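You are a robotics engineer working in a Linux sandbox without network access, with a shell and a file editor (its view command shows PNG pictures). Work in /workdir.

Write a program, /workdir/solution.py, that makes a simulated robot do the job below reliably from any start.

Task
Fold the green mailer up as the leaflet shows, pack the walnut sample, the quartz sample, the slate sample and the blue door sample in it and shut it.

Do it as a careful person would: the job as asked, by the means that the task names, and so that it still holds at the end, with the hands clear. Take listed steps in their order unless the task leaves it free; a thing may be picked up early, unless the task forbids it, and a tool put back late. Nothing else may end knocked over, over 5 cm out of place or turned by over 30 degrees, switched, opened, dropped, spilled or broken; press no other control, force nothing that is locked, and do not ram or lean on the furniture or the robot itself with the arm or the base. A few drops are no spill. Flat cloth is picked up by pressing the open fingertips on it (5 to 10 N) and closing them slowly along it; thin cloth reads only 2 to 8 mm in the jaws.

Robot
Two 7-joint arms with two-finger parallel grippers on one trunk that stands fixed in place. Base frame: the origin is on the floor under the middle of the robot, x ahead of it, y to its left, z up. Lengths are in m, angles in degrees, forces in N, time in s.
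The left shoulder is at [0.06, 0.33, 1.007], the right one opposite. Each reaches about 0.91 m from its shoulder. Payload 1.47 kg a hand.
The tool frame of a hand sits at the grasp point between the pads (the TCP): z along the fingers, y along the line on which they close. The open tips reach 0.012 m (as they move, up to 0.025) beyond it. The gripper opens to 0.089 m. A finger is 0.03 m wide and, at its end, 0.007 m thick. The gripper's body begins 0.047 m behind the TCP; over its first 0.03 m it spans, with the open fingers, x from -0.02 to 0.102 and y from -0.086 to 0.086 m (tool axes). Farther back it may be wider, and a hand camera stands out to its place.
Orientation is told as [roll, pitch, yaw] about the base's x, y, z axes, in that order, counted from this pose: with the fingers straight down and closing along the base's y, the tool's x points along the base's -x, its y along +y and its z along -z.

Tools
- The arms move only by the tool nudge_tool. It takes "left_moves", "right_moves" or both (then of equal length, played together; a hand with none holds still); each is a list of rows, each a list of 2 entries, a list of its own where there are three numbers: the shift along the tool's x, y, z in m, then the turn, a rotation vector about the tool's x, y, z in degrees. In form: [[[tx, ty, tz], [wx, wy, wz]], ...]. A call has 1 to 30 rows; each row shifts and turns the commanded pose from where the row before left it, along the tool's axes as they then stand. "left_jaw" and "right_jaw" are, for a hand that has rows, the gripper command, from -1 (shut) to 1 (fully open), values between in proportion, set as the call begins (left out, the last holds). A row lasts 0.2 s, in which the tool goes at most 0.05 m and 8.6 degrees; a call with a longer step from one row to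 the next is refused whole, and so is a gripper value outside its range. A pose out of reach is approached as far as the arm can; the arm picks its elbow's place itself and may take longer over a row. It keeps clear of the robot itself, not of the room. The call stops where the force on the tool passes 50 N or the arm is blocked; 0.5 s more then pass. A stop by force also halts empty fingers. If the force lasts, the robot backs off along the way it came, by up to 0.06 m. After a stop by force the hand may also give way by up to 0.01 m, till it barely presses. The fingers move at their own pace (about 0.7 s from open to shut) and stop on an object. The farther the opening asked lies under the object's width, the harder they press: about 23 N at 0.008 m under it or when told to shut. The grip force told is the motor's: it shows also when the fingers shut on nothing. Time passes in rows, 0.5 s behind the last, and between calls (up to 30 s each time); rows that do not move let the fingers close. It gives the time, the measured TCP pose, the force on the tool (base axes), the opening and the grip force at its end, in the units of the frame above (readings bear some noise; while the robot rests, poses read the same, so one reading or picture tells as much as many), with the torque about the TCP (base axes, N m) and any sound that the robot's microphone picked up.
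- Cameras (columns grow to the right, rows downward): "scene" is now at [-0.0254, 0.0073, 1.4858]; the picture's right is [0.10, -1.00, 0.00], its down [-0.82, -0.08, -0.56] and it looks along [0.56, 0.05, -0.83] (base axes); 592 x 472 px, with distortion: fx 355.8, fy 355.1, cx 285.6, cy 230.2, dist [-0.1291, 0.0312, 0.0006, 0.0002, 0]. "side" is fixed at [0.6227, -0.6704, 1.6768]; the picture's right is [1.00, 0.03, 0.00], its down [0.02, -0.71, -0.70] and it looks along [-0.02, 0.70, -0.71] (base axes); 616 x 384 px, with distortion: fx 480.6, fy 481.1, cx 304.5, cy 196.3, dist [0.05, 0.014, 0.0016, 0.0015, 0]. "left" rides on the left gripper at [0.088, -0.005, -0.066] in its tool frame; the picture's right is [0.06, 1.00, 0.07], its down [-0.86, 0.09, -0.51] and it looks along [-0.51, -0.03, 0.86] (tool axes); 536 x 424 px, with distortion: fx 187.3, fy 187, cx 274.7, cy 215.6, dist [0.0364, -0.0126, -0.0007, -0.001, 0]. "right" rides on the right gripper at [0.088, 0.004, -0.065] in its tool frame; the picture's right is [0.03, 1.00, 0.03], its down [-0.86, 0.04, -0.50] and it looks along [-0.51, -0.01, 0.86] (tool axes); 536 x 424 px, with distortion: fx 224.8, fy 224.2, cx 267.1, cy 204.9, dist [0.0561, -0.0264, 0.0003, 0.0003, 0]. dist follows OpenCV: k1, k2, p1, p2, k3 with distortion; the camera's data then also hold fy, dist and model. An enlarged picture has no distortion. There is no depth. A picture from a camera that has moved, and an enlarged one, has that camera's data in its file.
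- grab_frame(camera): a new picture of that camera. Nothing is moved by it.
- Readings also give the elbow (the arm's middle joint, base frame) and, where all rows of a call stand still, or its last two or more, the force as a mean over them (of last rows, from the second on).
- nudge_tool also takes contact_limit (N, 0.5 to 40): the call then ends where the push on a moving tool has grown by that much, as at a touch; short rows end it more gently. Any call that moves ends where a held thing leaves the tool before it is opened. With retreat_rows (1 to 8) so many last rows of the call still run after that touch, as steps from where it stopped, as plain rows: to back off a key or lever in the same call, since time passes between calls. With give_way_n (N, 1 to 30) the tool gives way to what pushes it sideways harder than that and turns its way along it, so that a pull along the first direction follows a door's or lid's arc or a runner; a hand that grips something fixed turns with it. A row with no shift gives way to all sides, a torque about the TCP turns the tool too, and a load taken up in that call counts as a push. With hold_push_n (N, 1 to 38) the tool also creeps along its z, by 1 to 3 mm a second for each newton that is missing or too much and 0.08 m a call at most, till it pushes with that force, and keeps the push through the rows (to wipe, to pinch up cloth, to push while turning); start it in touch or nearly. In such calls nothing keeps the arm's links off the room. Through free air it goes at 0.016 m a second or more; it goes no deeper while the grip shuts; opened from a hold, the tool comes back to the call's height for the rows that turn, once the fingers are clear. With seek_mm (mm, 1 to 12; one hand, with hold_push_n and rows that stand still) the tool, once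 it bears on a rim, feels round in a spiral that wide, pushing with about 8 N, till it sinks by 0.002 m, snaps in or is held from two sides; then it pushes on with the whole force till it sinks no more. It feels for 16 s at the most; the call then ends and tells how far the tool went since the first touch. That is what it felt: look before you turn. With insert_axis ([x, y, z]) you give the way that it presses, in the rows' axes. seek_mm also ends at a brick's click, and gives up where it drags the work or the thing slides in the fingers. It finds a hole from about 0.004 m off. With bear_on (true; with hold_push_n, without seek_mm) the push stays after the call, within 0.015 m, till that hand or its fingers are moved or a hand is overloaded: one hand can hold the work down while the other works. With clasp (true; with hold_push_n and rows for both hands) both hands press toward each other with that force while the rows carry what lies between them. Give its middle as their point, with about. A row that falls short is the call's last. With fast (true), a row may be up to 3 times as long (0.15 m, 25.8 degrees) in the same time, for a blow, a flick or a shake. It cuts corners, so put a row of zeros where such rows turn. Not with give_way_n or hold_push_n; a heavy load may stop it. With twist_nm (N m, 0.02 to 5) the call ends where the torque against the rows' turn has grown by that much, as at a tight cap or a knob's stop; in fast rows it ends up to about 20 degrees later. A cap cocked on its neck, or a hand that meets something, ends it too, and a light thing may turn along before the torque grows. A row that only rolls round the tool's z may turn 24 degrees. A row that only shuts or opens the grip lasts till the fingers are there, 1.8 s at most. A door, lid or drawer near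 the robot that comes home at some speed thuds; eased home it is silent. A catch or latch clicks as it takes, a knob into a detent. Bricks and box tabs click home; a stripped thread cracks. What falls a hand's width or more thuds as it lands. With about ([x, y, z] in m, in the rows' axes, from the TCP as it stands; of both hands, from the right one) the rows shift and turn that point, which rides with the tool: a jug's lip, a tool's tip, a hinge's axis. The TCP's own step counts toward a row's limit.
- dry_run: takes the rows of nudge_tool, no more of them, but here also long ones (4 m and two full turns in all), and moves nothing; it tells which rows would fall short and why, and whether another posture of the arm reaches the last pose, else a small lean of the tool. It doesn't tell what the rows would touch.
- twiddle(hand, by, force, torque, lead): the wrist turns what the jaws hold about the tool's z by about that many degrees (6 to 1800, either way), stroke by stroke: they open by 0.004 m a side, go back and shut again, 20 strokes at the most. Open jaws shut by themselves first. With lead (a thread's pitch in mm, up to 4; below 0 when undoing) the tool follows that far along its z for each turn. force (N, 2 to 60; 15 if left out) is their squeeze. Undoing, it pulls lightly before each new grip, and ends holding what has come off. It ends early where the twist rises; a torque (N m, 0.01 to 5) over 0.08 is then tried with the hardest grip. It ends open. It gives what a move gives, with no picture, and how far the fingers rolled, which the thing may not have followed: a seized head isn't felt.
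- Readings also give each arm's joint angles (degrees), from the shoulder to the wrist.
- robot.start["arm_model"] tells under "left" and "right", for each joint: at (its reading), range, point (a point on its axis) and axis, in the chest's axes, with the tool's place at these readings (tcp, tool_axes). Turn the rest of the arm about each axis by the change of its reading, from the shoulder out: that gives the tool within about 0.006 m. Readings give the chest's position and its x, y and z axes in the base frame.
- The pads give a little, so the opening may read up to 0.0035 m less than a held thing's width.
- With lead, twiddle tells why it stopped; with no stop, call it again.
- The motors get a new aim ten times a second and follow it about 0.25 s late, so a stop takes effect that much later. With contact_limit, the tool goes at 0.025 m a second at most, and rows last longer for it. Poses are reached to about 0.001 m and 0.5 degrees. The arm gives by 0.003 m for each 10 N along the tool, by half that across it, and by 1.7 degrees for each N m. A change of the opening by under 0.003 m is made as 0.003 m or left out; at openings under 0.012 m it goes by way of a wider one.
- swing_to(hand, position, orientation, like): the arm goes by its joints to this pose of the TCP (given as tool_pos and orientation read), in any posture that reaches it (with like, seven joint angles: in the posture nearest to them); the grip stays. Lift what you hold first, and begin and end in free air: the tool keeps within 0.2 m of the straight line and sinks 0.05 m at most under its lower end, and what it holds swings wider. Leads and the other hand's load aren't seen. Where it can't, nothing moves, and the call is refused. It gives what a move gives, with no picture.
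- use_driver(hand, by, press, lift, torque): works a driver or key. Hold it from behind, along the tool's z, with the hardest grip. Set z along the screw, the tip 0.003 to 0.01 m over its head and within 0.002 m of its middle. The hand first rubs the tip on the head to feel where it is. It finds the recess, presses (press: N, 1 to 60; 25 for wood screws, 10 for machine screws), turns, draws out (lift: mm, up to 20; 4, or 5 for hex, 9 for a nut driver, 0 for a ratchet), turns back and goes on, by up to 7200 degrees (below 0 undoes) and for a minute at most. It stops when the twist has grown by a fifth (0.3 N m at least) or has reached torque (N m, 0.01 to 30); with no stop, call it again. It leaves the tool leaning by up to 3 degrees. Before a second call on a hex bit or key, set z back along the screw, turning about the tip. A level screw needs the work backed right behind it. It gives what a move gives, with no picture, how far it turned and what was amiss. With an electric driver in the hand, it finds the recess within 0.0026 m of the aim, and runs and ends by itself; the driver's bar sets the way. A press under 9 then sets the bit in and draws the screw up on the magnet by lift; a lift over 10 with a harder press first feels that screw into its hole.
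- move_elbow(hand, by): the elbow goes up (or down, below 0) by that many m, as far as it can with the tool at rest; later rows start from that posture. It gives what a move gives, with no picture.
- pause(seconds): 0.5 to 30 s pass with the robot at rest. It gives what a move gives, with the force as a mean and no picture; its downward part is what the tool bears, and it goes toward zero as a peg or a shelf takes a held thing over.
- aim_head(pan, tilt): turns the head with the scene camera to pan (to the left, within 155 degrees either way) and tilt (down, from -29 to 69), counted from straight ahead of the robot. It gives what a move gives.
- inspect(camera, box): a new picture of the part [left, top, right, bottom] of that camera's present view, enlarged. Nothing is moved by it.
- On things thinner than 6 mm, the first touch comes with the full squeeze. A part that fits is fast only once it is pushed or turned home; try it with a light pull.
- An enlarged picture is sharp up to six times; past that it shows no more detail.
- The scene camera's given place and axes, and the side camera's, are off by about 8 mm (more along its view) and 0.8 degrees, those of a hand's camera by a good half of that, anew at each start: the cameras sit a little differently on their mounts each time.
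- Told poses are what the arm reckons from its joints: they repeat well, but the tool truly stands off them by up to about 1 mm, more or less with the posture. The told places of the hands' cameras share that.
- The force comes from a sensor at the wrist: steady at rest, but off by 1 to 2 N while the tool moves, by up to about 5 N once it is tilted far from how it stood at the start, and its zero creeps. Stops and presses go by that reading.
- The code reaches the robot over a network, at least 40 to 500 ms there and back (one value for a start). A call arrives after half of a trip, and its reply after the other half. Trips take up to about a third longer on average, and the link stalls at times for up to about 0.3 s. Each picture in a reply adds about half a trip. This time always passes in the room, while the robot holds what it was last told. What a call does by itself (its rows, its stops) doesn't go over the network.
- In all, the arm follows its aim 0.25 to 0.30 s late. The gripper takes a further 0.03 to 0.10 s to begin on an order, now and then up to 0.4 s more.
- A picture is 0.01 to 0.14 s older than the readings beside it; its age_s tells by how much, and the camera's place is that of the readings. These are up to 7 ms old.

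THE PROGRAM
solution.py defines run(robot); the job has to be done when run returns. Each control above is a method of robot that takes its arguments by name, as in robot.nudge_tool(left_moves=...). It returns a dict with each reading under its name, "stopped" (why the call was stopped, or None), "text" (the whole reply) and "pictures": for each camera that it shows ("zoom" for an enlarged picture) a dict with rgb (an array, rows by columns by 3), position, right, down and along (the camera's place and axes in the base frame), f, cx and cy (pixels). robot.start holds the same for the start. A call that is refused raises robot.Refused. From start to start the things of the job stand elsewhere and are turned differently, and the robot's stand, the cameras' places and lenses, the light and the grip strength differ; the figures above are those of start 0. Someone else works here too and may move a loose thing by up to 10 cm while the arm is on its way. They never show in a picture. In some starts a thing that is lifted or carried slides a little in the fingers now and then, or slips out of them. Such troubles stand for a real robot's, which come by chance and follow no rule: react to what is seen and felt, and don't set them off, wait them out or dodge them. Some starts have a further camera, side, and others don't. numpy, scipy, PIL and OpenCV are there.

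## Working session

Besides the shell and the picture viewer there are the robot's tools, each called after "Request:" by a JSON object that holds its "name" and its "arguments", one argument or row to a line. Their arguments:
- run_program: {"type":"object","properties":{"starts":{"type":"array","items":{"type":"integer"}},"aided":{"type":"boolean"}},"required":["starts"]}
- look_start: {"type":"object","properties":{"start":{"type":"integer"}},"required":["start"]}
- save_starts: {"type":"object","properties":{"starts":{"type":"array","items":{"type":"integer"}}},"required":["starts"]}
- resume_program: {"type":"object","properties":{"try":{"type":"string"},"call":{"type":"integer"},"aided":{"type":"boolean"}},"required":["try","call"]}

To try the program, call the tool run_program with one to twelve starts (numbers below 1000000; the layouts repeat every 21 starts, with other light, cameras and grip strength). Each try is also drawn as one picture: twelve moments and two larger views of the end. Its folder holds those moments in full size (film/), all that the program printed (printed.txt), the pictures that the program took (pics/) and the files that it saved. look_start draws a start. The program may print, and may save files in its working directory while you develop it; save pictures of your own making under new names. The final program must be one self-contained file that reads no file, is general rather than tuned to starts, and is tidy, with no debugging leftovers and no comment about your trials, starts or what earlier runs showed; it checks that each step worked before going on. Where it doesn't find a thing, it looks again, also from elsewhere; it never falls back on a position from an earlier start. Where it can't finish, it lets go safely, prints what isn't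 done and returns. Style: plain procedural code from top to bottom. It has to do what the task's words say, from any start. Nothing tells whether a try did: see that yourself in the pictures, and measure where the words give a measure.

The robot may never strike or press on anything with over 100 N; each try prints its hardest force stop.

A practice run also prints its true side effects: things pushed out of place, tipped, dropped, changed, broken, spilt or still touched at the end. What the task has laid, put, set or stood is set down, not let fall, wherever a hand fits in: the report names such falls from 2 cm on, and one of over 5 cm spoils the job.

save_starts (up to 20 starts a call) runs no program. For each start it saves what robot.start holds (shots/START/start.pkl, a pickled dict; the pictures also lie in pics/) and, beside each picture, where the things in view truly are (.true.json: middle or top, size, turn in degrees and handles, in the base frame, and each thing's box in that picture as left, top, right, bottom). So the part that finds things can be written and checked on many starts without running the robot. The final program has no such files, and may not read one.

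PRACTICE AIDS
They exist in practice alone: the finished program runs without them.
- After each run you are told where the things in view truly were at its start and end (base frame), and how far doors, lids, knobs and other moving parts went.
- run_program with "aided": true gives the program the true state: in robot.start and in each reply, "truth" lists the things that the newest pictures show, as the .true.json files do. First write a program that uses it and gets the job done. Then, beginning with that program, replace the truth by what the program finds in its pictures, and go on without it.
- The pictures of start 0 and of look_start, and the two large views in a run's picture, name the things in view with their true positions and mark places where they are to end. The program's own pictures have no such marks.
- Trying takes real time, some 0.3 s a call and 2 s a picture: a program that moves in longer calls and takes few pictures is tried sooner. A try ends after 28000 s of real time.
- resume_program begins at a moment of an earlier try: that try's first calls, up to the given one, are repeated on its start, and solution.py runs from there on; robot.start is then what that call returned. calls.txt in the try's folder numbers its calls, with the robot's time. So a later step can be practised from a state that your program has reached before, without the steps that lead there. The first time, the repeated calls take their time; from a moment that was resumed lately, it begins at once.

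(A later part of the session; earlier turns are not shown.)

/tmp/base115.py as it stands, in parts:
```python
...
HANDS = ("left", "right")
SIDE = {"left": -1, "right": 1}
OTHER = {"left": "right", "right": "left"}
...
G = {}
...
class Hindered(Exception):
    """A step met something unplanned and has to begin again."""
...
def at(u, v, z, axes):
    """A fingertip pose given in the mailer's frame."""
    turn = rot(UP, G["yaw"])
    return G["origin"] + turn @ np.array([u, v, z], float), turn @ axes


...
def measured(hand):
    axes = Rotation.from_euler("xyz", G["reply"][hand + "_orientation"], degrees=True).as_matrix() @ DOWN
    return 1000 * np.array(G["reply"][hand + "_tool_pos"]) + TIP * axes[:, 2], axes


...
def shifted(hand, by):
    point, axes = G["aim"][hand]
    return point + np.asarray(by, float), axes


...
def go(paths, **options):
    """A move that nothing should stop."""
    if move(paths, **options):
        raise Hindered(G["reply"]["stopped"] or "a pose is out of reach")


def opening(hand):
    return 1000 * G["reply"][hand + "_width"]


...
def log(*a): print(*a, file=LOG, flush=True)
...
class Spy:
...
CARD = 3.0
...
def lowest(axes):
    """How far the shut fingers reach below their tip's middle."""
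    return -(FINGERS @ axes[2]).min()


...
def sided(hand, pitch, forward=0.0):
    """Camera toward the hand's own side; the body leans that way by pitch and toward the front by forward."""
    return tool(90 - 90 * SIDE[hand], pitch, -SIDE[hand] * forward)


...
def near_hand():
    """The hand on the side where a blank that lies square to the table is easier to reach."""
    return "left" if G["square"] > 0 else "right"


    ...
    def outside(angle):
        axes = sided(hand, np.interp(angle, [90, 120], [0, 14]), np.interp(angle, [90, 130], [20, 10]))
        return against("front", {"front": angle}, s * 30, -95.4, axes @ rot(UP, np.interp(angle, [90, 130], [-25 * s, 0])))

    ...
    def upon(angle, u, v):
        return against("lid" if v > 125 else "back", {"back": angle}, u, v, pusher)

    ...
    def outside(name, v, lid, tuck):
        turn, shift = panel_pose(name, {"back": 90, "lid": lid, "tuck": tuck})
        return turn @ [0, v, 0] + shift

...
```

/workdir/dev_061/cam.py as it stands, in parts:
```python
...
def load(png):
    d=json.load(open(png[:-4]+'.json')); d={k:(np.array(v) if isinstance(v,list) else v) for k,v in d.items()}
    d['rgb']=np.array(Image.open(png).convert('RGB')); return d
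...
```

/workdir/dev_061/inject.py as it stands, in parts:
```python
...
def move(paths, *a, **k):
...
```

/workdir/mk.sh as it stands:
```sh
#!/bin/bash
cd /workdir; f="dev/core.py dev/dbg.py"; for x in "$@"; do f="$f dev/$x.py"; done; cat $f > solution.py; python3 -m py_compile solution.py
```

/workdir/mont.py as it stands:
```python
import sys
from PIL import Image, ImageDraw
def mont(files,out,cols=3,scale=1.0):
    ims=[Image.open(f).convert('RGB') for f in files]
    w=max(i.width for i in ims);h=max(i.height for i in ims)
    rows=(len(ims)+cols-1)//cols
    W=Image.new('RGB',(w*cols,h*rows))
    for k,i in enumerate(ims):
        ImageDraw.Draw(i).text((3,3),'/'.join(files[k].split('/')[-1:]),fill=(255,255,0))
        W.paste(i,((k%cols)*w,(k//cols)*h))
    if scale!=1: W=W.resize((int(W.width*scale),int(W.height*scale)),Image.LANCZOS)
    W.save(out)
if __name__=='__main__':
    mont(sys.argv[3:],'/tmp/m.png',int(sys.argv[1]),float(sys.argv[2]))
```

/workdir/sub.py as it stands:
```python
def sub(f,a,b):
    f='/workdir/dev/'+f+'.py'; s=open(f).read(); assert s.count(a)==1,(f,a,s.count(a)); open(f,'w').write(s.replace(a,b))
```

```bash
cd /workdir && grep -h " B146 \| B150 " runs/059_start1[78]/log.txt | cut -c1-200; python3 - <<'E'
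from sub import sub
sub('fold','''    go({hand: [outside(a) for a in (90, 105, 120, 135, 142, 150)]}, step=10)
    go({hand: shifted(hand, [0, 0, -4])}, step=3, wait=20)
''','''    go({hand: [outside(a) for a in (90, 105, 120, 135)]}, step=10)
    # From here on the ears bear on the side flaps and have to give way.
    go({hand: [outside(142), outside(150)]}, step=2)
    go({hand: shifted(hand, [0, 0, -4])}, step=2, wait=18)
''')
sub('fold','''    holder = near_hand()
    hand, s = OTHER[holder], -SIDE[holder]
    skew''','''    if front_stands():
        return True
    holder = near_hand()
    hand, s = OTHER[holder], -SIDE[holder]
    skew''')
sub('fold','''    return G["folds"]["front"] > 72
''','''    return front_stands()
''')
sub('fold','''def fold_front():''','''def front_stands():
    return G["folds"].get("front", 0) > 72


def fold_front():''')
sub('main','''G["folds"].get("front", 0) > 72 and''','''front_stands() and''')
sub('fold','''    go({"left": [upon(140, -20, 170), upon(141, 20, 97), upon(150, 20, 97)]}, step=12)
''','''    go({"left": [upon(140, -20, 170), upon(141, 20, 97)]}, step=12)
    go({"left": upon(150, 20, 97)}, step=3)
''')
sub('fold','''    z = CARD + lowest(axes)
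    go({hand: at(u, v, z + 7, axes)}''','''    G["holder"], z = hand, CARD + lowest(axes)
    go({hand: at(u, v, z + 7, axes)}''')
sub('fold','''    s, axes = SIDE[hand], sided(hand, pitch)
    v = -51.4''','''    G["holder"], s, axes = hand, SIDE[hand], sided(hand, pitch)
    v = -51.4''')
sub('core','click=False, mirages=[], origin','click=False, mirages=[], holder=None, origin')
sub('main','''    """Sets down a held sample, lets go and takes both hands up and out of the way."""
    for hand in HANDS:
        if opening(hand) > 10 and G["reply"][hand + "_grasp_force"] > 8:
            move({hand: shifted(hand, [0, 0, -100])}, step=4, contact_limit=3)
    move({h: measured(h) for h in HANDS}, jaws={h: opening(h) + 18 for h in HANDS if opening(h) > 1}, wait=3)
    for hand in HANDS:
        point, axes = G["aim"][hand] = measured(hand)
        if point[2]''','''    """Sets down a held sample, lets go and takes both hands up and out of the way, the one that holds the mailer last."""
    for hand in sorted(HANDS, key=lambda h: h == G["holder"]):
        if opening(hand) > 10 and G["reply"][hand + "_grasp_force"] > 8:
            move({hand: shifted(hand, [0, 0, -100])}, step=4, contact_limit=3)
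        point, axes = measured(hand)
        move({hand: (point, axes)}, jaws={hand: opening(hand) + 18 * (opening(hand) > 1)}, wait=3)
        if point[2]''')
E
cat dev/inject.py; cat > dev/inject2.py <<'E'

# test only: raises Hindered once at given notes
PLANS = {
 200: [('seesaw',1),('below',1),('B146',1),('left back ear',1),('straight',1),('top',2),('tuck',1),('left wing',1),('lid',3)],
 201: [('over',1),('F75',1),('B150',1),('left front ear',1),('tilt',1),('in',2),('T120',1),('right wing',1),('lid',8)],
 202: [('B',1),('F150',1),('right back ear',1),('lift',1),('roll',2),('down',1),('lid',11)],
 203: [('hold',1),('pinch',1),('right front ear',1),('top',1),('up',2),('down',4),('lid',13)],
 204: [('B',1),('F150',1),('B150',1),('in',1),('tilt',2),('T120',1),('home',1)],
 205: [('seesaw',1),('F75',1),('roll',1),('press',2),('left wing',1),('lid',6)],
 206: [('over',1),('B146',1),('push',1),('lift',3),('right wing',1),('check',1)],
 207: [('hold',2),('left front ear',1),('up',1),('push',7),('lid',10)],
}
_note = note
COUNT = {}
def note(tag, *a):
    _note(tag, *a)
    import os
    COUNT[tag] = COUNT.get(tag, 0) + 1
    if (tag, COUNT[tag]) in PLANS.get(int(os.getcwd().split('start')[-1]), []):
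        log('   [inject]', tag)
        raise Hindered('inject ' + tag)
E
./mk.sh model see prep fold main drv inject2
```

```text
#182 B146 l -60.6,-88.0,118.6 e -0.6,0.2,0.5 F -0.5,1.5,1.0 r 125.7,-12.0,11.3 e -1.2,4.8,12.4 F -0.4,-1.8,21.6 Lfe=-12 lid=12 Rfe=-12 |-0.6,0.5,0.8,0.3
#184 B150 l 20.4,20.6,30.5 e 0.4,4.3,7.5 F -1.5,2.0,13.0 r 125.7,-12.0,11.3 e -1.2,4.8,12.4 F -0.3,-1.6,21.5 B=147 F=84 Lbe=-24 Rbe=-24 Rfe=-12 |-0.5,0.2,0.8,0.4
#188 B146 l -60.4,-88.5,118.7 e -0.4,-0.2,0.6 F -0.2,0.2,0.9 r 124.6,-11.5,10.4 e -1.0,5.1,12.3 F -0.4,-1.4,21.5 Lfe=-14 lid=12 Rfe=-14 |0.0,-0.9,-0.5,-0.0
#190 B150 l 20.4,19.9,30.6 e 0.4,3.6,7.6 F -2.0,1.6,12.7 r 124.6,-11.5,10.4 e -1.0,5.2,12.3 F -0.4,-1.1,21.2 B=147 F=85 Lbe=-24 Rbe=-24 Rfe=-14 |-0.1,-1.0,-0.5,0.2

import sys
_move = move
INJ = {}
def move(paths, *a, **k):
    if sys._getframe(1).f_code.co_name == 'fetch' and k.get('wait') == 1:
        if not INJ:
            rng = np.random.default_rng(int(abs(G['origin'][2]) * 1e6) % 99991)
            n = rng.permutation(4)
            INJ.update(n=0, at={int(n[0]): rng.uniform(1.0, 2.0), int(n[1]): rng.uniform(2.55, 4.3), int(n[2]): rng.uniform(2.0, 2.5)})
        t = INJ['at'].get(INJ['n']); INJ['n'] += 1
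        if t:
            (hand, way), = paths.items(); i = int(t)
            end = way[i][0] + (t - i) * (way[i + 1][0] - way[i][0]), way[i][1]
            if not _move({hand: way[:i + 1] + [end]}):
                _move({hand: end}, jaws={hand: 68}, wait=1); _move({hand: end}, jaws={hand: 45}, wait=1)
            log('   [drop]', INJ['n'], f'{t:.2f}', fmt(local(end[0])), [(n[0], fmt(local(1000 * np.array(s['centre']))), s.get('tilt')) for n, s in truesamples().items()])
            return True
    return _move(paths, *a, **k)
```

Request:
{"name": "run_program", "arguments": {
  "starts": [200,201,202,203,204,205,206,207],
  "aided": true
}}

```text
start 200: the program ran to its end; ended at 1371 s after 593 calls; force stops 0; side effects: none; picture: runs/069_start200/film.png
truly, at the start (base frame, m): green mailer middle [0.514, 0.102, 0.733], turned -87.0 degrees; walnut sample middle [0.736, -0.105, 0.74], turned -29.0 degrees; green mailer inside top [0.518, 0.102, 0.735], turned -87.0 degrees; quartz sample middle [0.418, 0.344, 0.74], turned -162.0 degrees; slate sample middle [0.575, 0.34, 0.74], turned 99.0 degrees; blue door sample middle [0.489, -0.212, 0.74], turned 164.0 degrees; green mailer right front ear middle [0.441, -0.019, 0.733], turned to -0.0 degrees (shut 90.0, open 0.0); green mailer left front ear middle [0.43, 0.215, 0.733], turned to -0.0 degrees (shut 90.0, open 0.0); green mailer left wall top middle [0.507, 0.261, 0.733], turned to -0.0 degrees (shut 90.0, open 0.0); green mailer right wall top middle [0.522, -0.058, 0.733], turned to -0.0 degrees (shut 90.0, open 0.0); green mailer right inner wall middle [0.524, -0.089, 0.733], turned to -0.0 degrees (shut 90.0, open 0.0); green mailer left inner wall middle [0.505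, 0.293, 0.733], turned to -0.0 degrees (shut 90.0, open 0.0); green mailer left outer wall middle [0.508, 0.229, 0.733], turned to -0.0 degrees (shut 90.0, open 0.0); green mailer right outer wall middle [0.521, -0.026, 0.733], turned to -0.0 degrees (shut 90.0, open 0.0); green mailer front wall middle [0.434, 0.098, 0.733], turned to 0.0 degrees (shut 90.0, open 0.0); green mailer left back ear middle [0.588, 0.223, 0.733], turned to 0.0 degrees (shut 90.0, open 0.0)
truly, at the end (base frame, m): green mailer middle [0.536, 0.017, 0.733], turned -87.0 degrees; walnut sample middle [0.564, -0.016, 0.743], turned -86.0 degrees; green mailer inside top [0.54, 0.017, 0.735], turned -87.0 degrees; quartz sample middle [0.513, 0.052, 0.743], turned 93.0 degrees; slate sample middle [0.56, 0.055, 0.743], turned -87.0 degrees; blue door sample middle [0.516, -0.02, 0.743], turned -87.0 degrees
truly, parts that move: green mailer right front ear turns from 90 (shut) to 0 (open) degrees: -0 at the start, -28.7 to 147.6 on the way, 89.4 at the end; green mailer left front ear turns from 90 (shut) to 0 (open) degrees: -0 at the start, -28.7 to 142.1 on the way, 89.4 at the end; green mailer left wall top turns from 90 (shut) to 0 (open) degrees: -0 at the start, -0 to 100.1 on the way, 94 at the end; green mailer right wall top turns from 90 (shut) to 0 (open) degrees: -0 at the start, -0 to 98.1 on the way, 94 at the end; green mailer right inner wall turns from 90 (shut) to 0 (open) degrees: -0 at the start, -0 to 108 on the way, 85.3 at the end; green mailer left inner wall turns from 90 (shut) to 0 (open) degrees: -0 at the start, -0 to 108.9 on the way, 85.3 at the end; green mailer left outer wall turns from 90 (shut) to 0 (open) degrees: -0 at the start, -0 to 90.5 on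 the way, 89.5 at the end; green mailer right outer wall turns from 90 (shut) to 0 (open) degrees: -0 at the start, -0.1 to 90.9 on the way, 89.5 at the end
The mailer is folded, packed and shut.

start 201: the program ran to its end; ended at 1364 s after 612 calls; force stops 0; side effects: none; picture: runs/069_start201/film.png
truly, at the start (base frame, m): green mailer middle [0.603, 0.04, 0.743], turned -129.0 degrees; walnut sample middle [0.579, 0.403, 0.75], turned 38.0 degrees; green mailer inside top [0.606, 0.037, 0.745], turned -129.0 degrees; quartz sample middle [0.786, 0.252, 0.75], turned -148.0 degrees; slate sample middle [0.651, -0.249, 0.75], turned -125.0 degrees; blue door sample middle [0.594, -0.349, 0.75], turned -121.0 degrees; green mailer left front ear middle [0.615, 0.181, 0.743], turned to -0.0 degrees (shut 90.0, open 0.0); green mailer front wall middle [0.541, 0.09, 0.743], turned to 0.0 degrees (shut 90.0, open 0.0); green mailer left outer wall middle [0.683, 0.139, 0.743], turned to -0.0 degrees (shut 90.0, open 0.0); green mailer left wall top middle [0.703, 0.165, 0.743], turned to -0.0 degrees (shut 90.0, open 0.0); green mailer right inner wall middle [0.484, -0.109, 0.743], turned to 0.0 degrees (shut 90.0, open 0.0); green mailer left inner wall middle [0.723, 0.189, 0.743], turned to -0.0 degrees (shut 90.0, open 0.0); green mailer right wall top middle [0.503, -0.085, 0.743], turned to -0.0 degrees (shut 90.0, open 0.0); green mailer right front ear middle [0.468, -0.002, 0.743], turned to -0.0 degrees (shut 90.0, open 0.0); green mailer right outer wall middle [0.524, -0.06, 0.743], turned to -0.0 degrees (shut 90.0, open 0.0); green mailer left back ear middle [0.738, 0.082, 0.743], turned to 0.0 degrees (shut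 90.0, open 0.0)
truly, at the end (base frame, m): green mailer middle [0.596, 0.009, 0.743], turned -94.0 degrees; walnut sample middle [0.625, 0.041, 0.753], turned -94.0 degrees; green mailer inside top [0.6, 0.008, 0.745], turned -94.0 degrees; quartz sample middle [0.618, -0.03, 0.753], turned -93.0 degrees; slate sample middle [0.578, 0.046, 0.753], turned 86.0 degrees; blue door sample middle [0.572, -0.026, 0.753], turned -93.0 degrees
truly, parts that move: green mailer left front ear turns from 90 (shut) to 0 (open) degrees: -0 at the start, -27.9 to 147.3 on the way, 89.4 at the end; green mailer front wall turns from 90 (shut) to 0 (open) degrees: 0 at the start, -2.6 to 146.8 on the way, 89.3 at the end; green mailer left outer wall turns from 90 (shut) to 0 (open) degrees: -0 at the start, -0 to 90.5 on the way, 89.5 at the end; green mailer left wall top turns from 90 (shut) to 0 (open) degrees: -0 at the start, -0 to 99.3 on the way, 94 at the end; green mailer right inner wall turns from 90 (shut) to 0 (open) degrees: 0 at the start, 0 to 108.4 on the way, 85.3 at the end; green mailer left inner wall turns from 90 (shut) to 0 (open) degrees: -0 at the start, -0 to 109.1 on the way, 85.3 at the end; green mailer right wall top turns from 90 (shut) to 0 (open) degrees: -0 at the start, -0 to 99.4 on the way, 94 at the end; green mailer right front ear turns from 90 (shut) to 0 (open) degrees: -0 at the start, -27.9 to 144.8 on the way, 89.4 at the end
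The mailer is folded, packed and shut.

start 202: the program ran to its end; ended at 1446 s after 674 calls; force stops 0; side effects: none; picture: runs/069_start202/film.png
truly, at the start (base frame, m): green mailer middle [0.575, 0.228, 0.739], turned 98.0 degrees; walnut sample middle [0.755, -0.049, 0.746], turned 48.0 degrees; green mailer inside top [0.571, 0.228, 0.741], turned 98.0 degrees; quartz sample middle [0.577, 0.503, 0.746], turned 12.0 degrees; slate sample middle [0.45, 0.521, 0.746], turned -23.0 degrees; blue door sample middle [0.827, 0.033, 0.746], turned 110.0 degrees; green mailer right inner wall middle [0.547, 0.418, 0.739], turned to -0.0 degrees (shut 90.0, open 0.0); green mailer right wall top middle [0.552, 0.387, 0.739], turned to -0.0 degrees (shut 90.0, open 0.0); green mailer right back ear middle [0.48, 0.333, 0.739], turned to 0.0 degrees (shut 90.0, open 0.0); green mailer right outer wall middle [0.556, 0.355, 0.739], turned to -0.0 degrees (shut 90.0, open 0.0); green mailer right lid wing middle [0.401, 0.313, 0.739], turned to 0.0 degrees (shut 90.0, open 0.0); green mailer right front ear middle [0.636, 0.356, 0.739], turned to -0.0 degrees (shut 90.0, open 0.0); green mailer back wall middle [0.495, 0.217, 0.739], turned to -0.0 degrees (shut 90.0, open 0.0); green mailer lid middle [0.417, 0.206, 0.739], turned to -0.0 degrees (shut 90.0, open 0.0); green mailer tuck flap middle [0.342, 0.195, 0.739], turned to -0.0 degrees (shut 90.0, open 0.0); green mailer front wall middle [0.654, 0.24, 0.739], turned to 0.0 degrees (shut 90.0, open 0.0)
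truly, at the end (base frame, m): green mailer middle [0.587, 0.021, 0.739], turned -92.0 degrees; walnut sample middle [0.613, -0.017, 0.765], turned 87.0 degrees; green mailer inside top [0.591, 0.021, 0.741], turned -92.0 degrees; quartz sample middle [0.616, 0.054, 0.749], turned -91.0 degrees; slate sample middle [0.568, -0.014, 0.749], turned 88.0 degrees; blue door sample middle [0.614, -0.015, 0.749], turned 88.0 degrees
truly, parts that move: green mailer right inner wall turns from 90 (shut) to 0 (open) degrees: -0 at the start, -0 to 108.9 on the way, 85.2 at the end; green mailer right wall top turns from 90 (shut) to 0 (open) degrees: -0 at the start, -0 to 98.6 on the way, 94.1 at the end; green mailer right back ear turns from 90 (shut) to 0 (open) degrees: 0 at the start, -22.4 to 140.8 on the way, 89.4 at the end; green mailer right outer wall turns from 90 (shut) to 0 (open) degrees: -0 at the start, -0 to 90.5 on the way, 89.5 at the end; green mailer right lid wing turns from 90 (shut) to 0 (open) degrees: 0 at the start, 0 to 5.4 on the way, 1.4 at the end; green mailer right front ear turns from 90 (shut) to 0 (open) degrees: -0 at the start, -25.6 to 145.2 on the way, 89.4 at the end; green mailer back wall turns from 90 (shut) to 0 (open) degrees: -0 at the start, -0.1 to 146.1 on the way, 89.4 at the end; green mailer lid turns from 90 (shut) to 0 (open) degrees: -0 at the start, -0 to 11.4 on the way, 0.9 at the end
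Stopped: could not pack the samples. Not done: pack the samples, fold the tuck, fold the left wing, fold the right wing, shut the lid.

start 203: the program ran to its end; ended at 1385 s after 559 calls; force stops 0; side effects: none; picture: runs/069_start203/film.png
truly, at the start (base frame, m): green mailer middle [0.557, 0.035, 0.735], turned 103.0 degrees; walnut sample middle [0.501, 0.373, 0.741], turned -151.0 degrees; green mailer inside top [0.553, 0.034, 0.736], turned 103.0 degrees; quartz sample middle [0.739, -0.103, 0.741], turned -17.0 degrees; slate sample middle [0.601, -0.218, 0.741], turned 23.0 degrees; blue door sample middle [0.611, 0.482, 0.741], turned 59.0 degrees; green mailer right inner wall middle [0.514, 0.222, 0.735], turned to -0.0 degrees (shut 90.0, open 0.0); green mailer right wall top middle [0.521, 0.191, 0.735], turned to -0.0 degrees (shut 90.0, open 0.0); green mailer right outer wall middle [0.528, 0.159, 0.735], turned to -0.0 degrees (shut 90.0, open 0.0); green mailer right back ear middle [0.453, 0.132, 0.735], turned to 0.0 degrees (shut 90.0, open 0.0); green mailer right lid wing middle [0.377, 0.105, 0.735], turned to 0.0 degrees (shut 90.0, open 0.0); green mailer right front ear middle [0.607, 0.167, 0.735], turned to -0.0 degrees (shut 90.0, open 0.0); green mailer back wall middle [0.478, 0.017, 0.735], turned to -0.0 degrees (shut 90.0, open 0.0); green mailer lid middle [0.401, -0.001, 0.735], turned to -0.0 degrees (shut 90.0, open 0.0); green mailer front wall middle [0.635, 0.053, 0.735], turned to 0.0 degrees (shut 90.0, open 0.0); green mailer tuck flap middle [0.328, -0.017, 0.735], turned to -0.0 degrees (shut 90.0, open 0.0)
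truly, at the end (base frame, m): green mailer middle [0.536, 0.036, 0.735], turned -90.0 degrees; walnut sample middle [0.514, -0.006, 0.744], turned 90.0 degrees; green mailer inside top [0.54, 0.036, 0.736], turned -90.0 degrees; quartz sample middle [0.559, -0.002, 0.744], turned -90.0 degrees; slate sample middle [0.56, 0.072, 0.744], turned 89.0 degrees; blue door sample middle [0.514, 0.071, 0.744], turned -90.0 degrees
truly, parts that move: green mailer right inner wall turns from 90 (shut) to 0 (open) degrees: -0 at the start, -0 to 108.9 on the way, 85.3 at the end; green mailer right wall top turns from 90 (shut) to 0 (open) degrees: -0 at the start, -0 to 99.7 on the way, 93.9 at the end; green mailer right outer wall turns from 90 (shut) to 0 (open) degrees: -0 at the start, -0 to 90.7 on the way, 89.5 at the end; green mailer right back ear turns from 90 (shut) to 0 (open) degrees: 0 at the start, -25.2 to 141.8 on the way, 89.5 at the end; green mailer right lid wing turns from 90 (shut) to 0 (open) degrees: 0 at the start, 0 to 150.7 on the way, 88.9 at the end; green mailer right front ear turns from 90 (shut) to 0 (open) degrees: -0 at the start, -25.9 to 146.4 on the way, 89.4 at the end; green mailer back wall turns from 90 (shut) to 0 (open) degrees: -0 at the start, -0.2 to 147.1 on the way, 91.2 at the end; green mailer lid turns from 90 (shut) to 0 (open) degrees: -0 at the start, -6.6 to 91.5 on the way, 91.5 at the end
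The mailer is folded, packed and shut.

start 204: the program ran to its end; ended at 1535 s after 645 calls; force stops 0; side effects: none; picture: runs/069_start204/film.png
truly, at the start (base frame, m): green mailer middle [0.539, 0.171, 0.735], turned -92.0 degrees; walnut sample middle [0.72, -0.092, 0.742], turned -120.0 degrees; green mailer inside top [0.543, 0.171, 0.737], turned -92.0 degrees; quartz sample middle [0.576, 0.484, 0.742], turned -173.0 degrees; slate sample middle [0.369, 0.389, 0.742], turned -170.0 degrees; blue door sample middle [0.811, -0.029, 0.742], turned -64.0 degrees; green mailer left inner wall middle [0.546, 0.362, 0.735], turned to -0.0 degrees (shut 90.0, open 0.0); green mailer left wall top middle [0.545, 0.33, 0.735], turned to -0.0 degrees (shut 90.0, open 0.0); green mailer left front ear middle [0.464, 0.291, 0.735], turned to -0.0 degrees (shut 90.0, open 0.0); green mailer left outer wall middle [0.544, 0.298, 0.735], turned to -0.0 degrees (shut 90.0, open 0.0); green mailer left back ear middle [0.623, 0.285, 0.735], turned to 0.0 degrees (shut 90.0, open 0.0); green mailer right inner wall middle [0.532, -0.02, 0.735], turned to -0.0 degrees (shut 90.0, open 0.0); green mailer right wall top middle [0.533, 0.011, 0.735], turned to -0.0 degrees (shut 90.0, open 0.0); green mailer right front ear middle [0.456, 0.056, 0.735], turned to -0.0 degrees (shut 90.0, open 0.0); green mailer right outer wall middle [0.534, 0.043, 0.735], turned to -0.0 degrees (shut 90.0, open 0.0); green mailer front wall middle [0.459, 0.174, 0.735], turned to 0.0 degrees (shut 90.0, open 0.0)
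truly, at the end (base frame, m): green mailer middle [0.537, 0.031, 0.735], turned -90.0 degrees; walnut sample middle [0.561, -0.007, 0.745], turned -89.0 degrees; green mailer inside top [0.541, 0.031, 0.737], turned -90.0 degrees; quartz sample middle [0.515, 0.067, 0.745], turned 91.0 degrees; slate sample middle [0.517, -0.003, 0.745], turned 91.0 degrees; blue door sample middle [0.563, 0.067, 0.745], turned -90.0 degrees
truly, parts that move: green mailer left inner wall turns from 90 (shut) to 0 (open) degrees: -0 at the start, -0 to 108.2 on the way, 85.3 at the end; green mailer left wall top turns from 90 (shut) to 0 (open) degrees: -0 at the start, -0 to 99.7 on the way, 94 at the end; green mailer left front ear turns from 90 (shut) to 0 (open) degrees: -0 at the start, -27.9 to 146.5 on the way, 89.4 at the end; green mailer left outer wall turns from 90 (shut) to 0 (open) degrees: -0 at the start, -0 to 90.5 on the way, 89.5 at the end; green mailer left back ear turns from 90 (shut) to 0 (open) degrees: 0 at the start, -26.2 to 143 on the way, 89.5 at the end; green mailer right inner wall turns from 90 (shut) to 0 (open) degrees: -0 at the start, -0 to 108.6 on the way, 85.3 at the end; green mailer right wall top turns from 90 (shut) to 0 (open) degrees: -0 at the start, -0 to 99.3 on the way, 93.9 at the end; green mailer right front ear turns from 90 (shut) to 0 (open) degrees: -0 at the start, -27.9 to 145.6 on the way, 89.4 at the end
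The mailer is folded, packed and shut.

start 205: the program ran to its end; ended at 1206 s after 546 calls; force stops 0; side effects: none; picture: runs/069_start205/film.png
truly, at the start (base frame, m): green mailer middle [0.553, -0.045, 0.738], turned -48.0 degrees; walnut sample middle [0.505, -0.335, 0.744], turned 152.0 degrees; green mailer inside top [0.556, -0.043, 0.739], turned -48.0 degrees; quartz sample middle [0.369, -0.394, 0.744], turned -100.0 degrees; slate sample middle [0.537, 0.306, 0.744], turned 90.0 degrees; blue door sample middle [0.789, 0.205, 0.744], turned 70.0 degrees; green mailer left inner wall middle [0.425, 0.097, 0.738], turned to -0.0 degrees (shut 90.0, open 0.0); green mailer left wall top middle [0.446, 0.073, 0.738], turned to -0.0 degrees (shut 90.0, open 0.0); green mailer left outer wall middle [0.468, 0.049, 0.738], turned to -0.0 degrees (shut 90.0, open 0.0); green mailer left back ear middle [0.533, 0.095, 0.738], turned to 0.0 degrees (shut 90.0, open 0.0); green mailer left front ear middle [0.416, -0.011, 0.738], turned to -0.0 degrees (shut 90.0, open 0.0); green mailer left lid wing middle [0.599, 0.142, 0.738], turned to 0.0 degrees (shut 90.0, open 0.0); green mailer front wall middle [0.494, -0.099, 0.738], turned to 0.0 degrees (shut 90.0, open 0.0); green mailer back wall middle [0.613, 0.009, 0.738], turned to -0.0 degrees (shut 90.0, open 0.0); green mailer right front ear middle [0.573, -0.185, 0.738], turned to -0.0 degrees (shut 90.0, open 0.0); green mailer lid middle [0.672, 0.062, 0.738], turned to -0.0 degrees (shut 90.0, open 0.0)
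truly, at the end (base frame, m): green mailer middle [0.532, -0.011, 0.738], turned -93.0 degrees; walnut sample middle [0.508, -0.048, 0.747], turned -93.0 degrees; green mailer inside top [0.536, -0.011, 0.739], turned -93.0 degrees; quartz sample middle [0.512, 0.023, 0.747], turned 86.0 degrees; slate sample middle [0.556, -0.051, 0.747], turned -93.0 degrees; blue door sample middle [0.559, 0.021, 0.747], turned 87.0 degrees
truly, parts that move: green mailer left inner wall turns from 90 (shut) to 0 (open) degrees: -0 at the start, -0 to 109 on the way, 85.2 at the end; green mailer left wall top turns from 90 (shut) to 0 (open) degrees: -0 at the start, -0 to 99.8 on the way, 94 at the end; green mailer left outer wall turns from 90 (shut) to 0 (open) degrees: -0 at the start, -0 to 90.5 on the way, 89.5 at the end; green mailer left back ear turns from 90 (shut) to 0 (open) degrees: 0 at the start, -21.9 to 145.5 on the way, 89.5 at the end; green mailer left front ear turns from 90 (shut) to 0 (open) degrees: -0 at the start, -31.6 to 147.7 on the way, 89.4 at the end; green mailer left lid wing turns from 90 (shut) to 0 (open) degrees: 0 at the start, 0 to 159.6 on the way, 94.2 at the end; green mailer front wall turns from 90 (shut) to 0 (open) degrees: 0 at the start, -2.3 to 147.9 on the way, 89.3 at the end; green mailer back wall turns from 90 (shut) to 0 (open) degrees: -0 at the start, -0 to 145.9 on the way, 91.1 at the end
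The mailer is folded, packed and shut.

start 206: the program ran to its end; ended at 1306 s after 592 calls; force stops 0; side effects: none; picture: runs/069_start206/film.png
truly, at the start (base frame, m): green mailer middle [0.604, 0.049, 0.746], turned 84.0 degrees; walnut sample middle [0.578, 0.403, 0.753], turned -56.0 degrees; green mailer inside top [0.6, 0.05, 0.748], turned 84.0 degrees; quartz sample middle [0.544, -0.271, 0.753], turned -67.0 degrees; slate sample middle [0.493, 0.362, 0.753], turned 98.0 degrees; blue door sample middle [0.745, -0.175, 0.753], turned 25.0 degrees; green mailer left lid wing middle [0.434, -0.042, 0.746], turned to 0.0 degrees (shut 90.0, open 0.0); green mailer left back ear middle [0.513, -0.06, 0.746], turned to 0.0 degrees (shut 90.0, open 0.0); green mailer right lid wing middle [0.456, 0.173, 0.746], turned to 0.0 degrees (shut 90.0, open 0.0); green mailer right back ear middle [0.537, 0.174, 0.746], turned to 0.0 degrees (shut 90.0, open 0.0); green mailer left wall top middle [0.588, -0.11, 0.746], turned to -0.0 degrees (shut 90.0, open 0.0); green mailer left outer wall middle [0.591, -0.078, 0.746], turned to -0.0 degrees (shut 90.0, open 0.0); green mailer left inner wall middle [0.584, -0.141, 0.746], turned to -0.0 degrees (shut 90.0, open 0.0); green mailer lid middle [0.445, 0.065, 0.746], turned to -0.0 degrees (shut 90.0, open 0.0); green mailer back wall middle [0.523, 0.057, 0.746], turned to -0.0 degrees (shut 90.0, open 0.0); green mailer right inner wall middle [0.623, 0.239, 0.746], turned to -0.0 degrees (shut 90.0, open 0.0)
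truly, at the end (base frame, m): green mailer middle [0.543, 0.007, 0.746], turned -90.0 degrees; walnut sample middle [0.526, -0.029, 0.756], turned 91.0 degrees; green mailer inside top [0.547, 0.007, 0.748], turned -90.0 degrees; quartz sample middle [0.569, -0.028, 0.756], turned 91.0 degrees; slate sample middle [0.525, 0.041, 0.756], turned -90.0 degrees; blue door sample middle [0.568, 0.043, 0.756], turned 91.0 degrees
truly, parts that move: green mailer left lid wing turns from 90 (shut) to 0 (open) degrees: 0 at the start, 0 to 156.4 on the way, 92.5 at the end; green mailer left back ear turns from 90 (shut) to 0 (open) degrees: 0 at the start, -23.1 to 144.5 on the way, 89.5 at the end; green mailer right lid wing turns from 90 (shut) to 0 (open) degrees: 0 at the start, 0 to 160.7 on the way, 95.2 at the end; green mailer right back ear turns from 90 (shut) to 0 (open) degrees: 0 at the start, -23.1 to 142.8 on the way, 89.5 at the end; green mailer left wall top turns from 90 (shut) to 0 (open) degrees: -0 at the start, -0 to 99.6 on the way, 94 at the end; green mailer left outer wall turns from 90 (shut) to 0 (open) degrees: -0 at the start, -0 to 90.5 on the way, 89.5 at the end; green mailer left inner wall turns from 90 (shut) to 0 (open) degrees: -0 at the start, -0 to 108.3 on the way, 85.2 at the end; green mailer lid turns from 90 (shut) to 0 (open) degrees: -0 at the start, -6.5 to 91.5 on the way, 91.5 at the end
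The mailer is folded, packed and shut.

start 207: the program ran to its end; ended at 1222 s after 539 calls; force stops 0; side effects: none; picture: runs/069_start207/film.png
truly, at the start (base frame, m): green mailer middle [0.494, 0.154, 0.744], turned 154.0 degrees; walnut sample middle [0.803, -0.185, 0.75], turned -122.0 degrees; green mailer inside top [0.492, 0.15, 0.745], turned 154.0 degrees; quartz sample middle [0.549, -0.275, 0.75], turned -91.0 degrees; slate sample middle [0.398, 0.38, 0.75], turned -65.0 degrees; blue door sample middle [0.59, 0.38, 0.75], turned 71.0 degrees; green mailer right front ear middle [0.422, 0.276, 0.744], turned to -0.0 degrees (shut 90.0, open 0.0); green mailer front wall middle [0.528, 0.226, 0.744], turned to 0.0 degrees (shut 90.0, open 0.0); green mailer tuck flap middle [0.393, -0.058, 0.744], turned to -0.0 degrees (shut 90.0, open 0.0); green mailer left lid wing middle [0.523, -0.037, 0.744], turned to 0.0 degrees (shut 90.0, open 0.0); green mailer lid middle [0.425, 0.01, 0.744], turned to -0.0 degrees (shut 90.0, open 0.0); green mailer right outer wall middle [0.379, 0.209, 0.744], turned to -0.0 degrees (shut 90.0, open 0.0); green mailer right wall top middle [0.35, 0.223, 0.744], turned to -0.0 degrees (shut 90.0, open 0.0); green mailer left back ear middle [0.566, 0.032, 0.744], turned to 0.0 degrees (shut 90.0, open 0.0); green mailer right inner wall middle [0.321, 0.236, 0.744], turned to -0.0 degrees (shut 90.0, open 0.0); green mailer back wall middle [0.459, 0.081, 0.744], turned to -0.0 degrees (shut 90.0, open 0.0)
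truly, at the end (base frame, m): green mailer middle [0.544, -0.001, 0.744], turned -88.0 degrees; walnut sample middle [0.568, 0.035, 0.753], turned -88.0 degrees; green mailer inside top [0.548, -0.001, 0.745], turned -88.0 degrees; quartz sample middle [0.57, -0.038, 0.753], turned 93.0 degrees; slate sample middle [0.523, 0.033, 0.753], turned 92.0 degrees; blue door sample middle [0.523, -0.038, 0.753], turned -88.0 degrees
truly, parts that move: green mailer right front ear turns from 90 (shut) to 0 (open) degrees: -0 at the start, -33.6 to 145.6 on the way, 89.4 at the end; green mailer front wall turns from 90 (shut) to 0 (open) degrees: 0 at the start, -2.5 to 148.4 on the way, 89.3 at the end; green mailer tuck flap turns from 90 (shut) to 0 (open) degrees: -0 at the start, -1.6 to 117 on the way, 88 at the end; green mailer left lid wing turns from 90 (shut) to 0 (open) degrees: 0 at the start, 0 to 150.8 on the way, 88.9 at the end; green mailer lid turns from 90 (shut) to 0 (open) degrees: -0 at the start, -7.2 to 91.5 on the way, 91.5 at the end; green mailer right outer wall turns from 90 (shut) to 0 (open) degrees: -0 at the start, -0 to 90.5 on the way, 89.5 at the end; green mailer right wall top turns from 90 (shut) to 0 (open) degrees: -0 at the start, -0 to 95.7 on the way, 93.9 at the end; green mailer left back ear turns from 90 (shut) to 0 (open) degrees: 0 at the start, -23.5 to 143.3 on the way, 89.5 at the end
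The mailer is folded, packed and shut.
```

```bash
cd /workdir && ./sm 069 | grep -v "HINDERED.*inject" | tr '\n' ' ' | sed 's/#####/\n#####/g; s/  */ /g' | cut -c1-1800
```

```text
##### 069_start200 park park park park rbwall@127 [inject] seesaw rbwall@139 ffwall@157 [inject] below ffwall@174 fbwall@190 untangle [inject] B146 fbwall@218 flears@235 [inject] left back ear flears@250 frears@268 untangle lrside@287 [inject] straight lrside@302 click llside@329 [inject] top llside@346 click psamp@369 ftuck@478 [inject] tuck ftuck@492 flwing@508 [inject] left wing flwing@523 frwing@535 slid@547 [inject] lid slid@561 [576 nudge_tool] stopped in row 1 (left hand): the held thing left the tool DONE 1370.7 
##### 069_start201 park park park rbwall@104 [inject] over rbwall@118 ffwall@154 [inject] F75 ffwall@172 fbwall@188 [inject] B150 fbwall@218 flears@244 [inject] left front ear flears@262 frears@280 lrside@298 [inject] tilt lrside@314 click llside@341 [inject] in llside@359 click psamp@381 ftuck@491 [inject] T120 ftuck@507 flwing@523 frwing@535 [inject] right wing frwing@550 slid@562 [inject] lid slid@581 DONE 1363.6 
##### 069_start202 park park rbwall@106 [inject] B rbwall@128 ffwall@146 [inject] F150 ffwall@167 fbwall@176 flears@193 frears@220 [inject] right back ear frears@235 lrside@253 [inject] lift lrside@272 click llside@298 [inject] roll llside@317 click psamp@339 [inject] down psamp@377 psamp@567 psamp@602 psamp@637 <run_path>.Unfinished: could not pack the samples DONE 1445.5 
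##### 069_start203 park park park rbwall@114 [inject] hold rbwall@134 ffwall@161 fbwall@177 [inject] pinch fbwall@189 flears@215 frears@233 [inject] right front ear frears@251 lrside@269 [inject] top lrside@289 click llside@315 click [inject] up llside@338 psamp@369 [inject] down psamp@460 ftuck@481 flwing@497 frwing@509 slid@521 [536 nudge_tool] stopped in row 1 (left hand): the held thing left the tool [inject] lid slid@546 DONE 1384.4 
##### 069_start204 park park park park park park park park park rbwall@193 [inject] B rbwall@215 ffwall@233 [inject] F150 ffwall@254 fbwall@263 [inject] B150 fbwall@284 flears@301 frears@319 lrside@337 [inject] in lrside@358 click llside@383 [inject] tilt llside@396 click psamp@420 park ftuck@545 [inject] T120 ftuck@561 flwing@577 frwing@589 slid@601 [616 nudge_tool] stopped in row 1 (left hand): the held thing left the tool [inject] home slid@632 DONE 1535.2 
##### 069_start205 park park rbwall@88 [inject] seesaw rbwall@100 ffwall@118 [inject] F75 ffwall@136 fbwall@152 flears@178 frears@196 lrside@214 [inject] roll lrside@236 click llside@261 click [inject] press llside@286 psamp@317 park ftuck@442 flwing@458 [inject] left wing flwing@473 frwing@485 slid@497 [inject] lid slid@514 [529 nudge_tool] stopped in row 1 (right hand): the held thing left the tool DONE 1205.6 
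##### 069_start206 park park park [68 nudge_tool] stopped in row 7 (right hand): the held thing left the tool park park rbwall@147 [inject] over rbwall@161 ffwall@188 fbwall@204 untangle [inject] B146 fbwall@232 flears@249 frears@267 lrside@285 [inject] push lrside@308 click llside@342 [inject] lift llside@358 click psamp@381 ftuck@490 flwing@506 frwing@518 [inject] right wing frwing@533 slid@545 [560 nudge_tool] stopped in row 1 (left hand): the held thing left the tool [inject] check slid@579 DONE 1306.4 
##### 069_start207 park park park rbwall@123 ffwall@141 [inject] hold ffwall@157 fbwall@173 flears@199 [inject] left front ear flears@217 frears@235 lrside@253 click [inject] up lrside@279 llside@313 click psamp@337 ftuck@446 flwing@462 frwing@474 slid@486 [inject] lid slid@507 [520 nudge_tool] stopped in row 1 (right hand): the held thing left the tool DONE 1221.9 
```

```bash
cd /workdir
grep "inside\|inject\| down \|== pack" runs/069_start202/log.txt | sed 's/np.float64//g' | sed -n '/== pack/,$p' | cut -c1-200 | head -16; echo; sed -n '1,/== raise/p' runs/069_start204/log.txt | grep " park \| sample left\| sample right\|   \[" | cut -c1-150
```

```text
== pack the samples 339 754.6
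#370 down l 35.0,27.1,10.2 e 0.0,0.0,0.0 F 0.0,-0.6,1.0 w59.8 |-0.6,-1.2,-0.5,-0.0
   [inject] down
HINDERED <run_path>.Hindered: inject down
== pack the samples 377 827.3
#423 down r 35.0,26.8,26.6 e 0.0,0.0,0.0 F 0.5,-0.4,1.4 w59.8 |-0.6,-1.3,-0.5,0.1
inside [((0.86), '35,26,19', 16), ((0.73), '33,29,3', 16), ((0.32), '36,41,3', 40), ((0.16), '36,4,3', 40), ((0.0), '-19,-16,3', 16), ((0.0), '56,-19,3', 16)] 1
#476 down l -35.0,27.2,25.1 e 0.0,0.0,0.0 F 0.3,0.4,0.2 w59.8 |-0.4,-1.3,-0.5,-0.1
inside [((0.91), '-34,27,3', 16), ((0.83), '37,27,19', 16), ((0.71), '-34,23,19', 16), ((0.66), '42,29,3', 16), ((0.32), '34,40,3', 40), ((0.23), '-34,8,3', 40)] 2
#528 down l 35.5,-19.3,8.5 e 0.0,0.0,0.0 F 0.0,0.0,0.9 w59.8 |-0.4,-1.3,-0.5,0.1
inside [((0.91), '-34,27,3', 16), ((0.87), '36,-18,3', 16), ((0.84), '36,27,19', 16), ((0.74), '28,-19,19', 16), ((0.74), '-34,25,19', 16), ((0.73), '42,29,3', 16)] 3
== pack the samples 567 1217.2
inside [((0.9), '-36,26,3', 16), ((0.87), '35,26,19', 16), ((0.87), '35,-19,3', 16), ((0.8), '-29,25,19', 16), ((0.75), '33,29,3', 16), ((0.68), '38,-16,19', 16)] 3
== pack the samples 602 1292.3
inside [((0.9), '-36,26,3', 16), ((0.88), '35,-19,3', 16), ((0.87), '35,26,19', 16), ((0.8), '-29,25,19', 16), ((0.73), '33,29,3', 16), ((0.68), '38,-16,19', 16)] 3
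== pack the samples 637 1366.7

#26 park 575,483,733 -70 left 6 0 40 613,444,733 6.0
#29 sample left 0.79 577,483 6.0 q -1,1 1
#43 park 720,-93,733 -13 right 60 0 40 732,-206,733 60.0
#47 sample right 0.51 731,-90 60.0 w -11,-2 0
#61 park 810,-30,733 28 right 27 -30 60 625,-277,733 27.0
#64 sample right 0.28 819,-29 -57.0 b -8,0 -7
#70 park 810,-30,733 28 right 27 -30 60 625,-277,733 27.0
#73 sample right 0.31 819,-30 -66.0 b -8,1 2
#79 park 810,-30,733 43 right 27 -45 60 625,-277,733 27.0
#82 sample right 0.35 799,-40 -66.0 b 12,11 2
#93 park 822,-36,733 41 right 36 -45 60 625,-277,733 36.0
#96 sample right 0.36 812,-49 -54.0 b 10,14 0
#107 park 834,-41,733 39 right 48 -45 60 625,-277,733 48.0
#110 sample right 0.37 827,-55 -42.0 b 8,16 0
#121 park 844,-44,733 39 right 57 -45 60 625,-277,733 57.0
#124 sample right 0.36 841,-60 -33.0 b 4,17 -1
#135 park 848,-40,733 39 right 51 -45 60 625,-277,733 51.0
#138 sample right 0.36 843,-56 -36.0 b 6,17 -2
```

```bash
cd /workdir && cat dev/off.py && python3 - <<'E'
import pickle,glob
from PIL import Image
fs=[]
for n in (29,47,64,82,110,138):
    d=pickle.load(open(glob.glob(f'runs/069_start204/{n:04d}_sample.pkl')[0],'rb'))
    Image.fromarray(d['pics'][0]['rgb']).save(f'/tmp/s{n:03d}.png')
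E
python3 mont.py 3 0.8 /tmp/s029.png /tmp/s047.png /tmp/s064.png /tmp/s082.png /tmp/s110.png /tmp/s138.png; sed -n '/^#135 park/,/== raise/p' runs/069_start204/log.txt | cut -c1-130 | head -14; sed -n '/== pack/,/== fold the tuck/p' runs/069_start204/log.txt | grep " park \| sample left\| sample right" | cut -c1-130
```

```text
import pickle,json,glob,time,os,sys
for f in ('core','model','see'): exec(open(f'/workdir/dev/{f}.py').read())
from PIL import Image
np.set_printoptions(precision=1,suppress=True,linewidth=200)
def reset(z=740.):
    G.update(mount={n:np.zeros(6) for n in ('scene','side','left','right')},origin=np.array([550.,0,z]),yaw=-90.,folds={})
def start(s):
    d=pickle.load(open(f'/workdir/shots/{s}/start.pkl','rb')); T={}
    for f in glob.glob(f'/workdir/shots/{s}/pics/*.true.json'):
        for t in json.load(open(f))['things']: T[t['name']]=t
    return {k:picture(k,p) for k,p in d['pictures'].items()},T
def loadpic(png,name='scene'):
    d=json.load(open(png[:-4]+'.json')); d['rgb']=np.array(Image.open(png).convert('RGB')); return picture(name,d)
def sheet(ims,cols,scale=1,out='/tmp/m.png'):
    ims=[cv2.resize(np.clip(i if i.ndim==3 else np.dstack([i*255]*3),0,255).astype(np.uint8),None,fx=scale,fy=scale,interpolation=cv2.INTER_AREA) for i in ims]
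    h=max(i.shape[0] for i in ims); w=max(i.shape[1] for i in ims); W=np.zeros((h*((len(ims)+cols-1)//cols),w*cols,3),np.uint8)
    for k,i in enumerate(ims): W[k//cols*h:k//cols*h+i.shape[0],k%cols*w:k%cols*w+i.shape[1]]=i
    Image.fromarray(W).save(out)
def overlay(pic):
    im=pic['rgb'].copy(); panel,points,normal,line,fall=rim_profiles(pic,PANELS,2)
    for l,f in zip(line,fall):
        x,y=np.round(l[len(l)//2]).astype(int); im[y:y+2,x:x+2]=(255,255,0) if f.max()>0.4 else (255,0,0)
    return im
def ftxt(): return ' '.join(f"{''.join(w[0] for w in k.split()) if ' ' in k else k}={v:.0f}" for k,v in G['folds'].items())
TRAY={'front':90,'back':90,**{h+k:v for h in HANDS for k,v in ((' outer',89.5),(' top',94),(' inner',85.4),(' front ear',89.5),(' back ear',89.5))}}
def topview(p,blocks=()):
    pts=grid(np.array([700,0,G['origin'][2]]),180,(450,1000),4); im=read(p['rgb'],project(p,pts)).copy()
    f=lambda q:(int((1000-q[1])/4),int((1148-q[0])/4))
    a,b=G['ends']; cv2.polylines(im,[np.array([f(on_table(*k)) for k in ((500,a),(0,a),(0,b),(500,b))])],False,(255,0,0))
    cv2.line(im,*[f(q) for q in leaflet_points(*G['leaflet'],np.array([-206,206]),np.zeros(2))],(255,0,255))
    for s,q,y in blocks: cv2.circle(im,f(q),12,(255,255,0)); cv2.putText(im,f'{100*s:.0f}',f(q+[0,-50,0]),0,0.4,(255,255,0))
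    return im
def off_blank(points,margin):
    q=(points-G['origin'])@rot(UP,G['yaw'])
    return ~np.any([(abs(q[:,0])<a+margin)&(q[:,1]>b-margin)&(q[:,1]<c+margin) for a,b,c in ((220,-50,50),(130,-105,185),(80,0,260))],0)
#135 park 848,-40,733 39 right 51 -45 60 625,-277,733 51.0
#138 sample right 0.36 843,-56 -36.0 b 6,17 -2
#146 sample scene 0.86 369,389 9.0 s -0,0 1
#147 sample scene 0.86 851,-37 -42.0 b 1,1 -1
#148 sample scene 0.82 729,-214 60.0 w -1,1 0
#149 sample scene 0.72 611,443 6.0 q 1,1 0
#150 locate 0.92 540,170,733 -92.1 |-1.2,-0.7,0.2,-0.3
#150 stroke 0 491,13,733 -92.1 59,41 1.1
#153 cage l -149.9,-72.1,8.4 e 0.1,-0.1,0.4 F 0.1,0.3,-0.2 r 150.0,71.5,7.7 e -0.0,-0.5,-0.3 F 0.1,-0.1,-0.1 |-1.0,-0.4,0.2,-0.1
#154 cage l -149.9,-72.1,0.0 e 0.1,-0.1,2.5 F 0.2,-3.0,7.3 r 150.0,72.6,0.8 e -0.0,0.6,3.3 F 0.8,-0.3,3.4 |-1.0,-0.4,0.2,-0.1
#155 cage l 11.4,-151.7,0.1 e -1.4,-0.0,2.6 F -6.2,1.3,9.5 r 310.2,-7.2,0.4 e -2.7,0.5,2.9 F -3.5,1.4,6.0 |159.7,-77.3,0.2,0.8
#159 locate 0.94 455,10,733 -91.6 |-0.7,-1.1,0.2,-0.4
#159 stroke 0 458,31,733 -77.0 112,44 0.0
#162 cage l -149.7,-72.0,7.6 e 0.3,0.0,-0.4 F -0.0,0.5,0.2 r 149.9,71.9,8.2 e -0.1,-0.1,0.2 F -0.3,0.1,0.0 |-1.0,-0.9,0.2,-0.2
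#430 sample right 0.72 728,-213 60.0 w -0,-0 0
#450 park 850,-36,733 40 right 48 -45 60 734,-206,733 48.0
#453 sample right 0.83 853,-35 -42.0 b -1,-1 -1
#469 sample right 0.85 734,-207 -42.0 b -0,0 0
#492 sample left 0.77 369,388 9.0 s -0,1 1
#513 sample left 0.80 612,443 6.0 q 0,1 0
```

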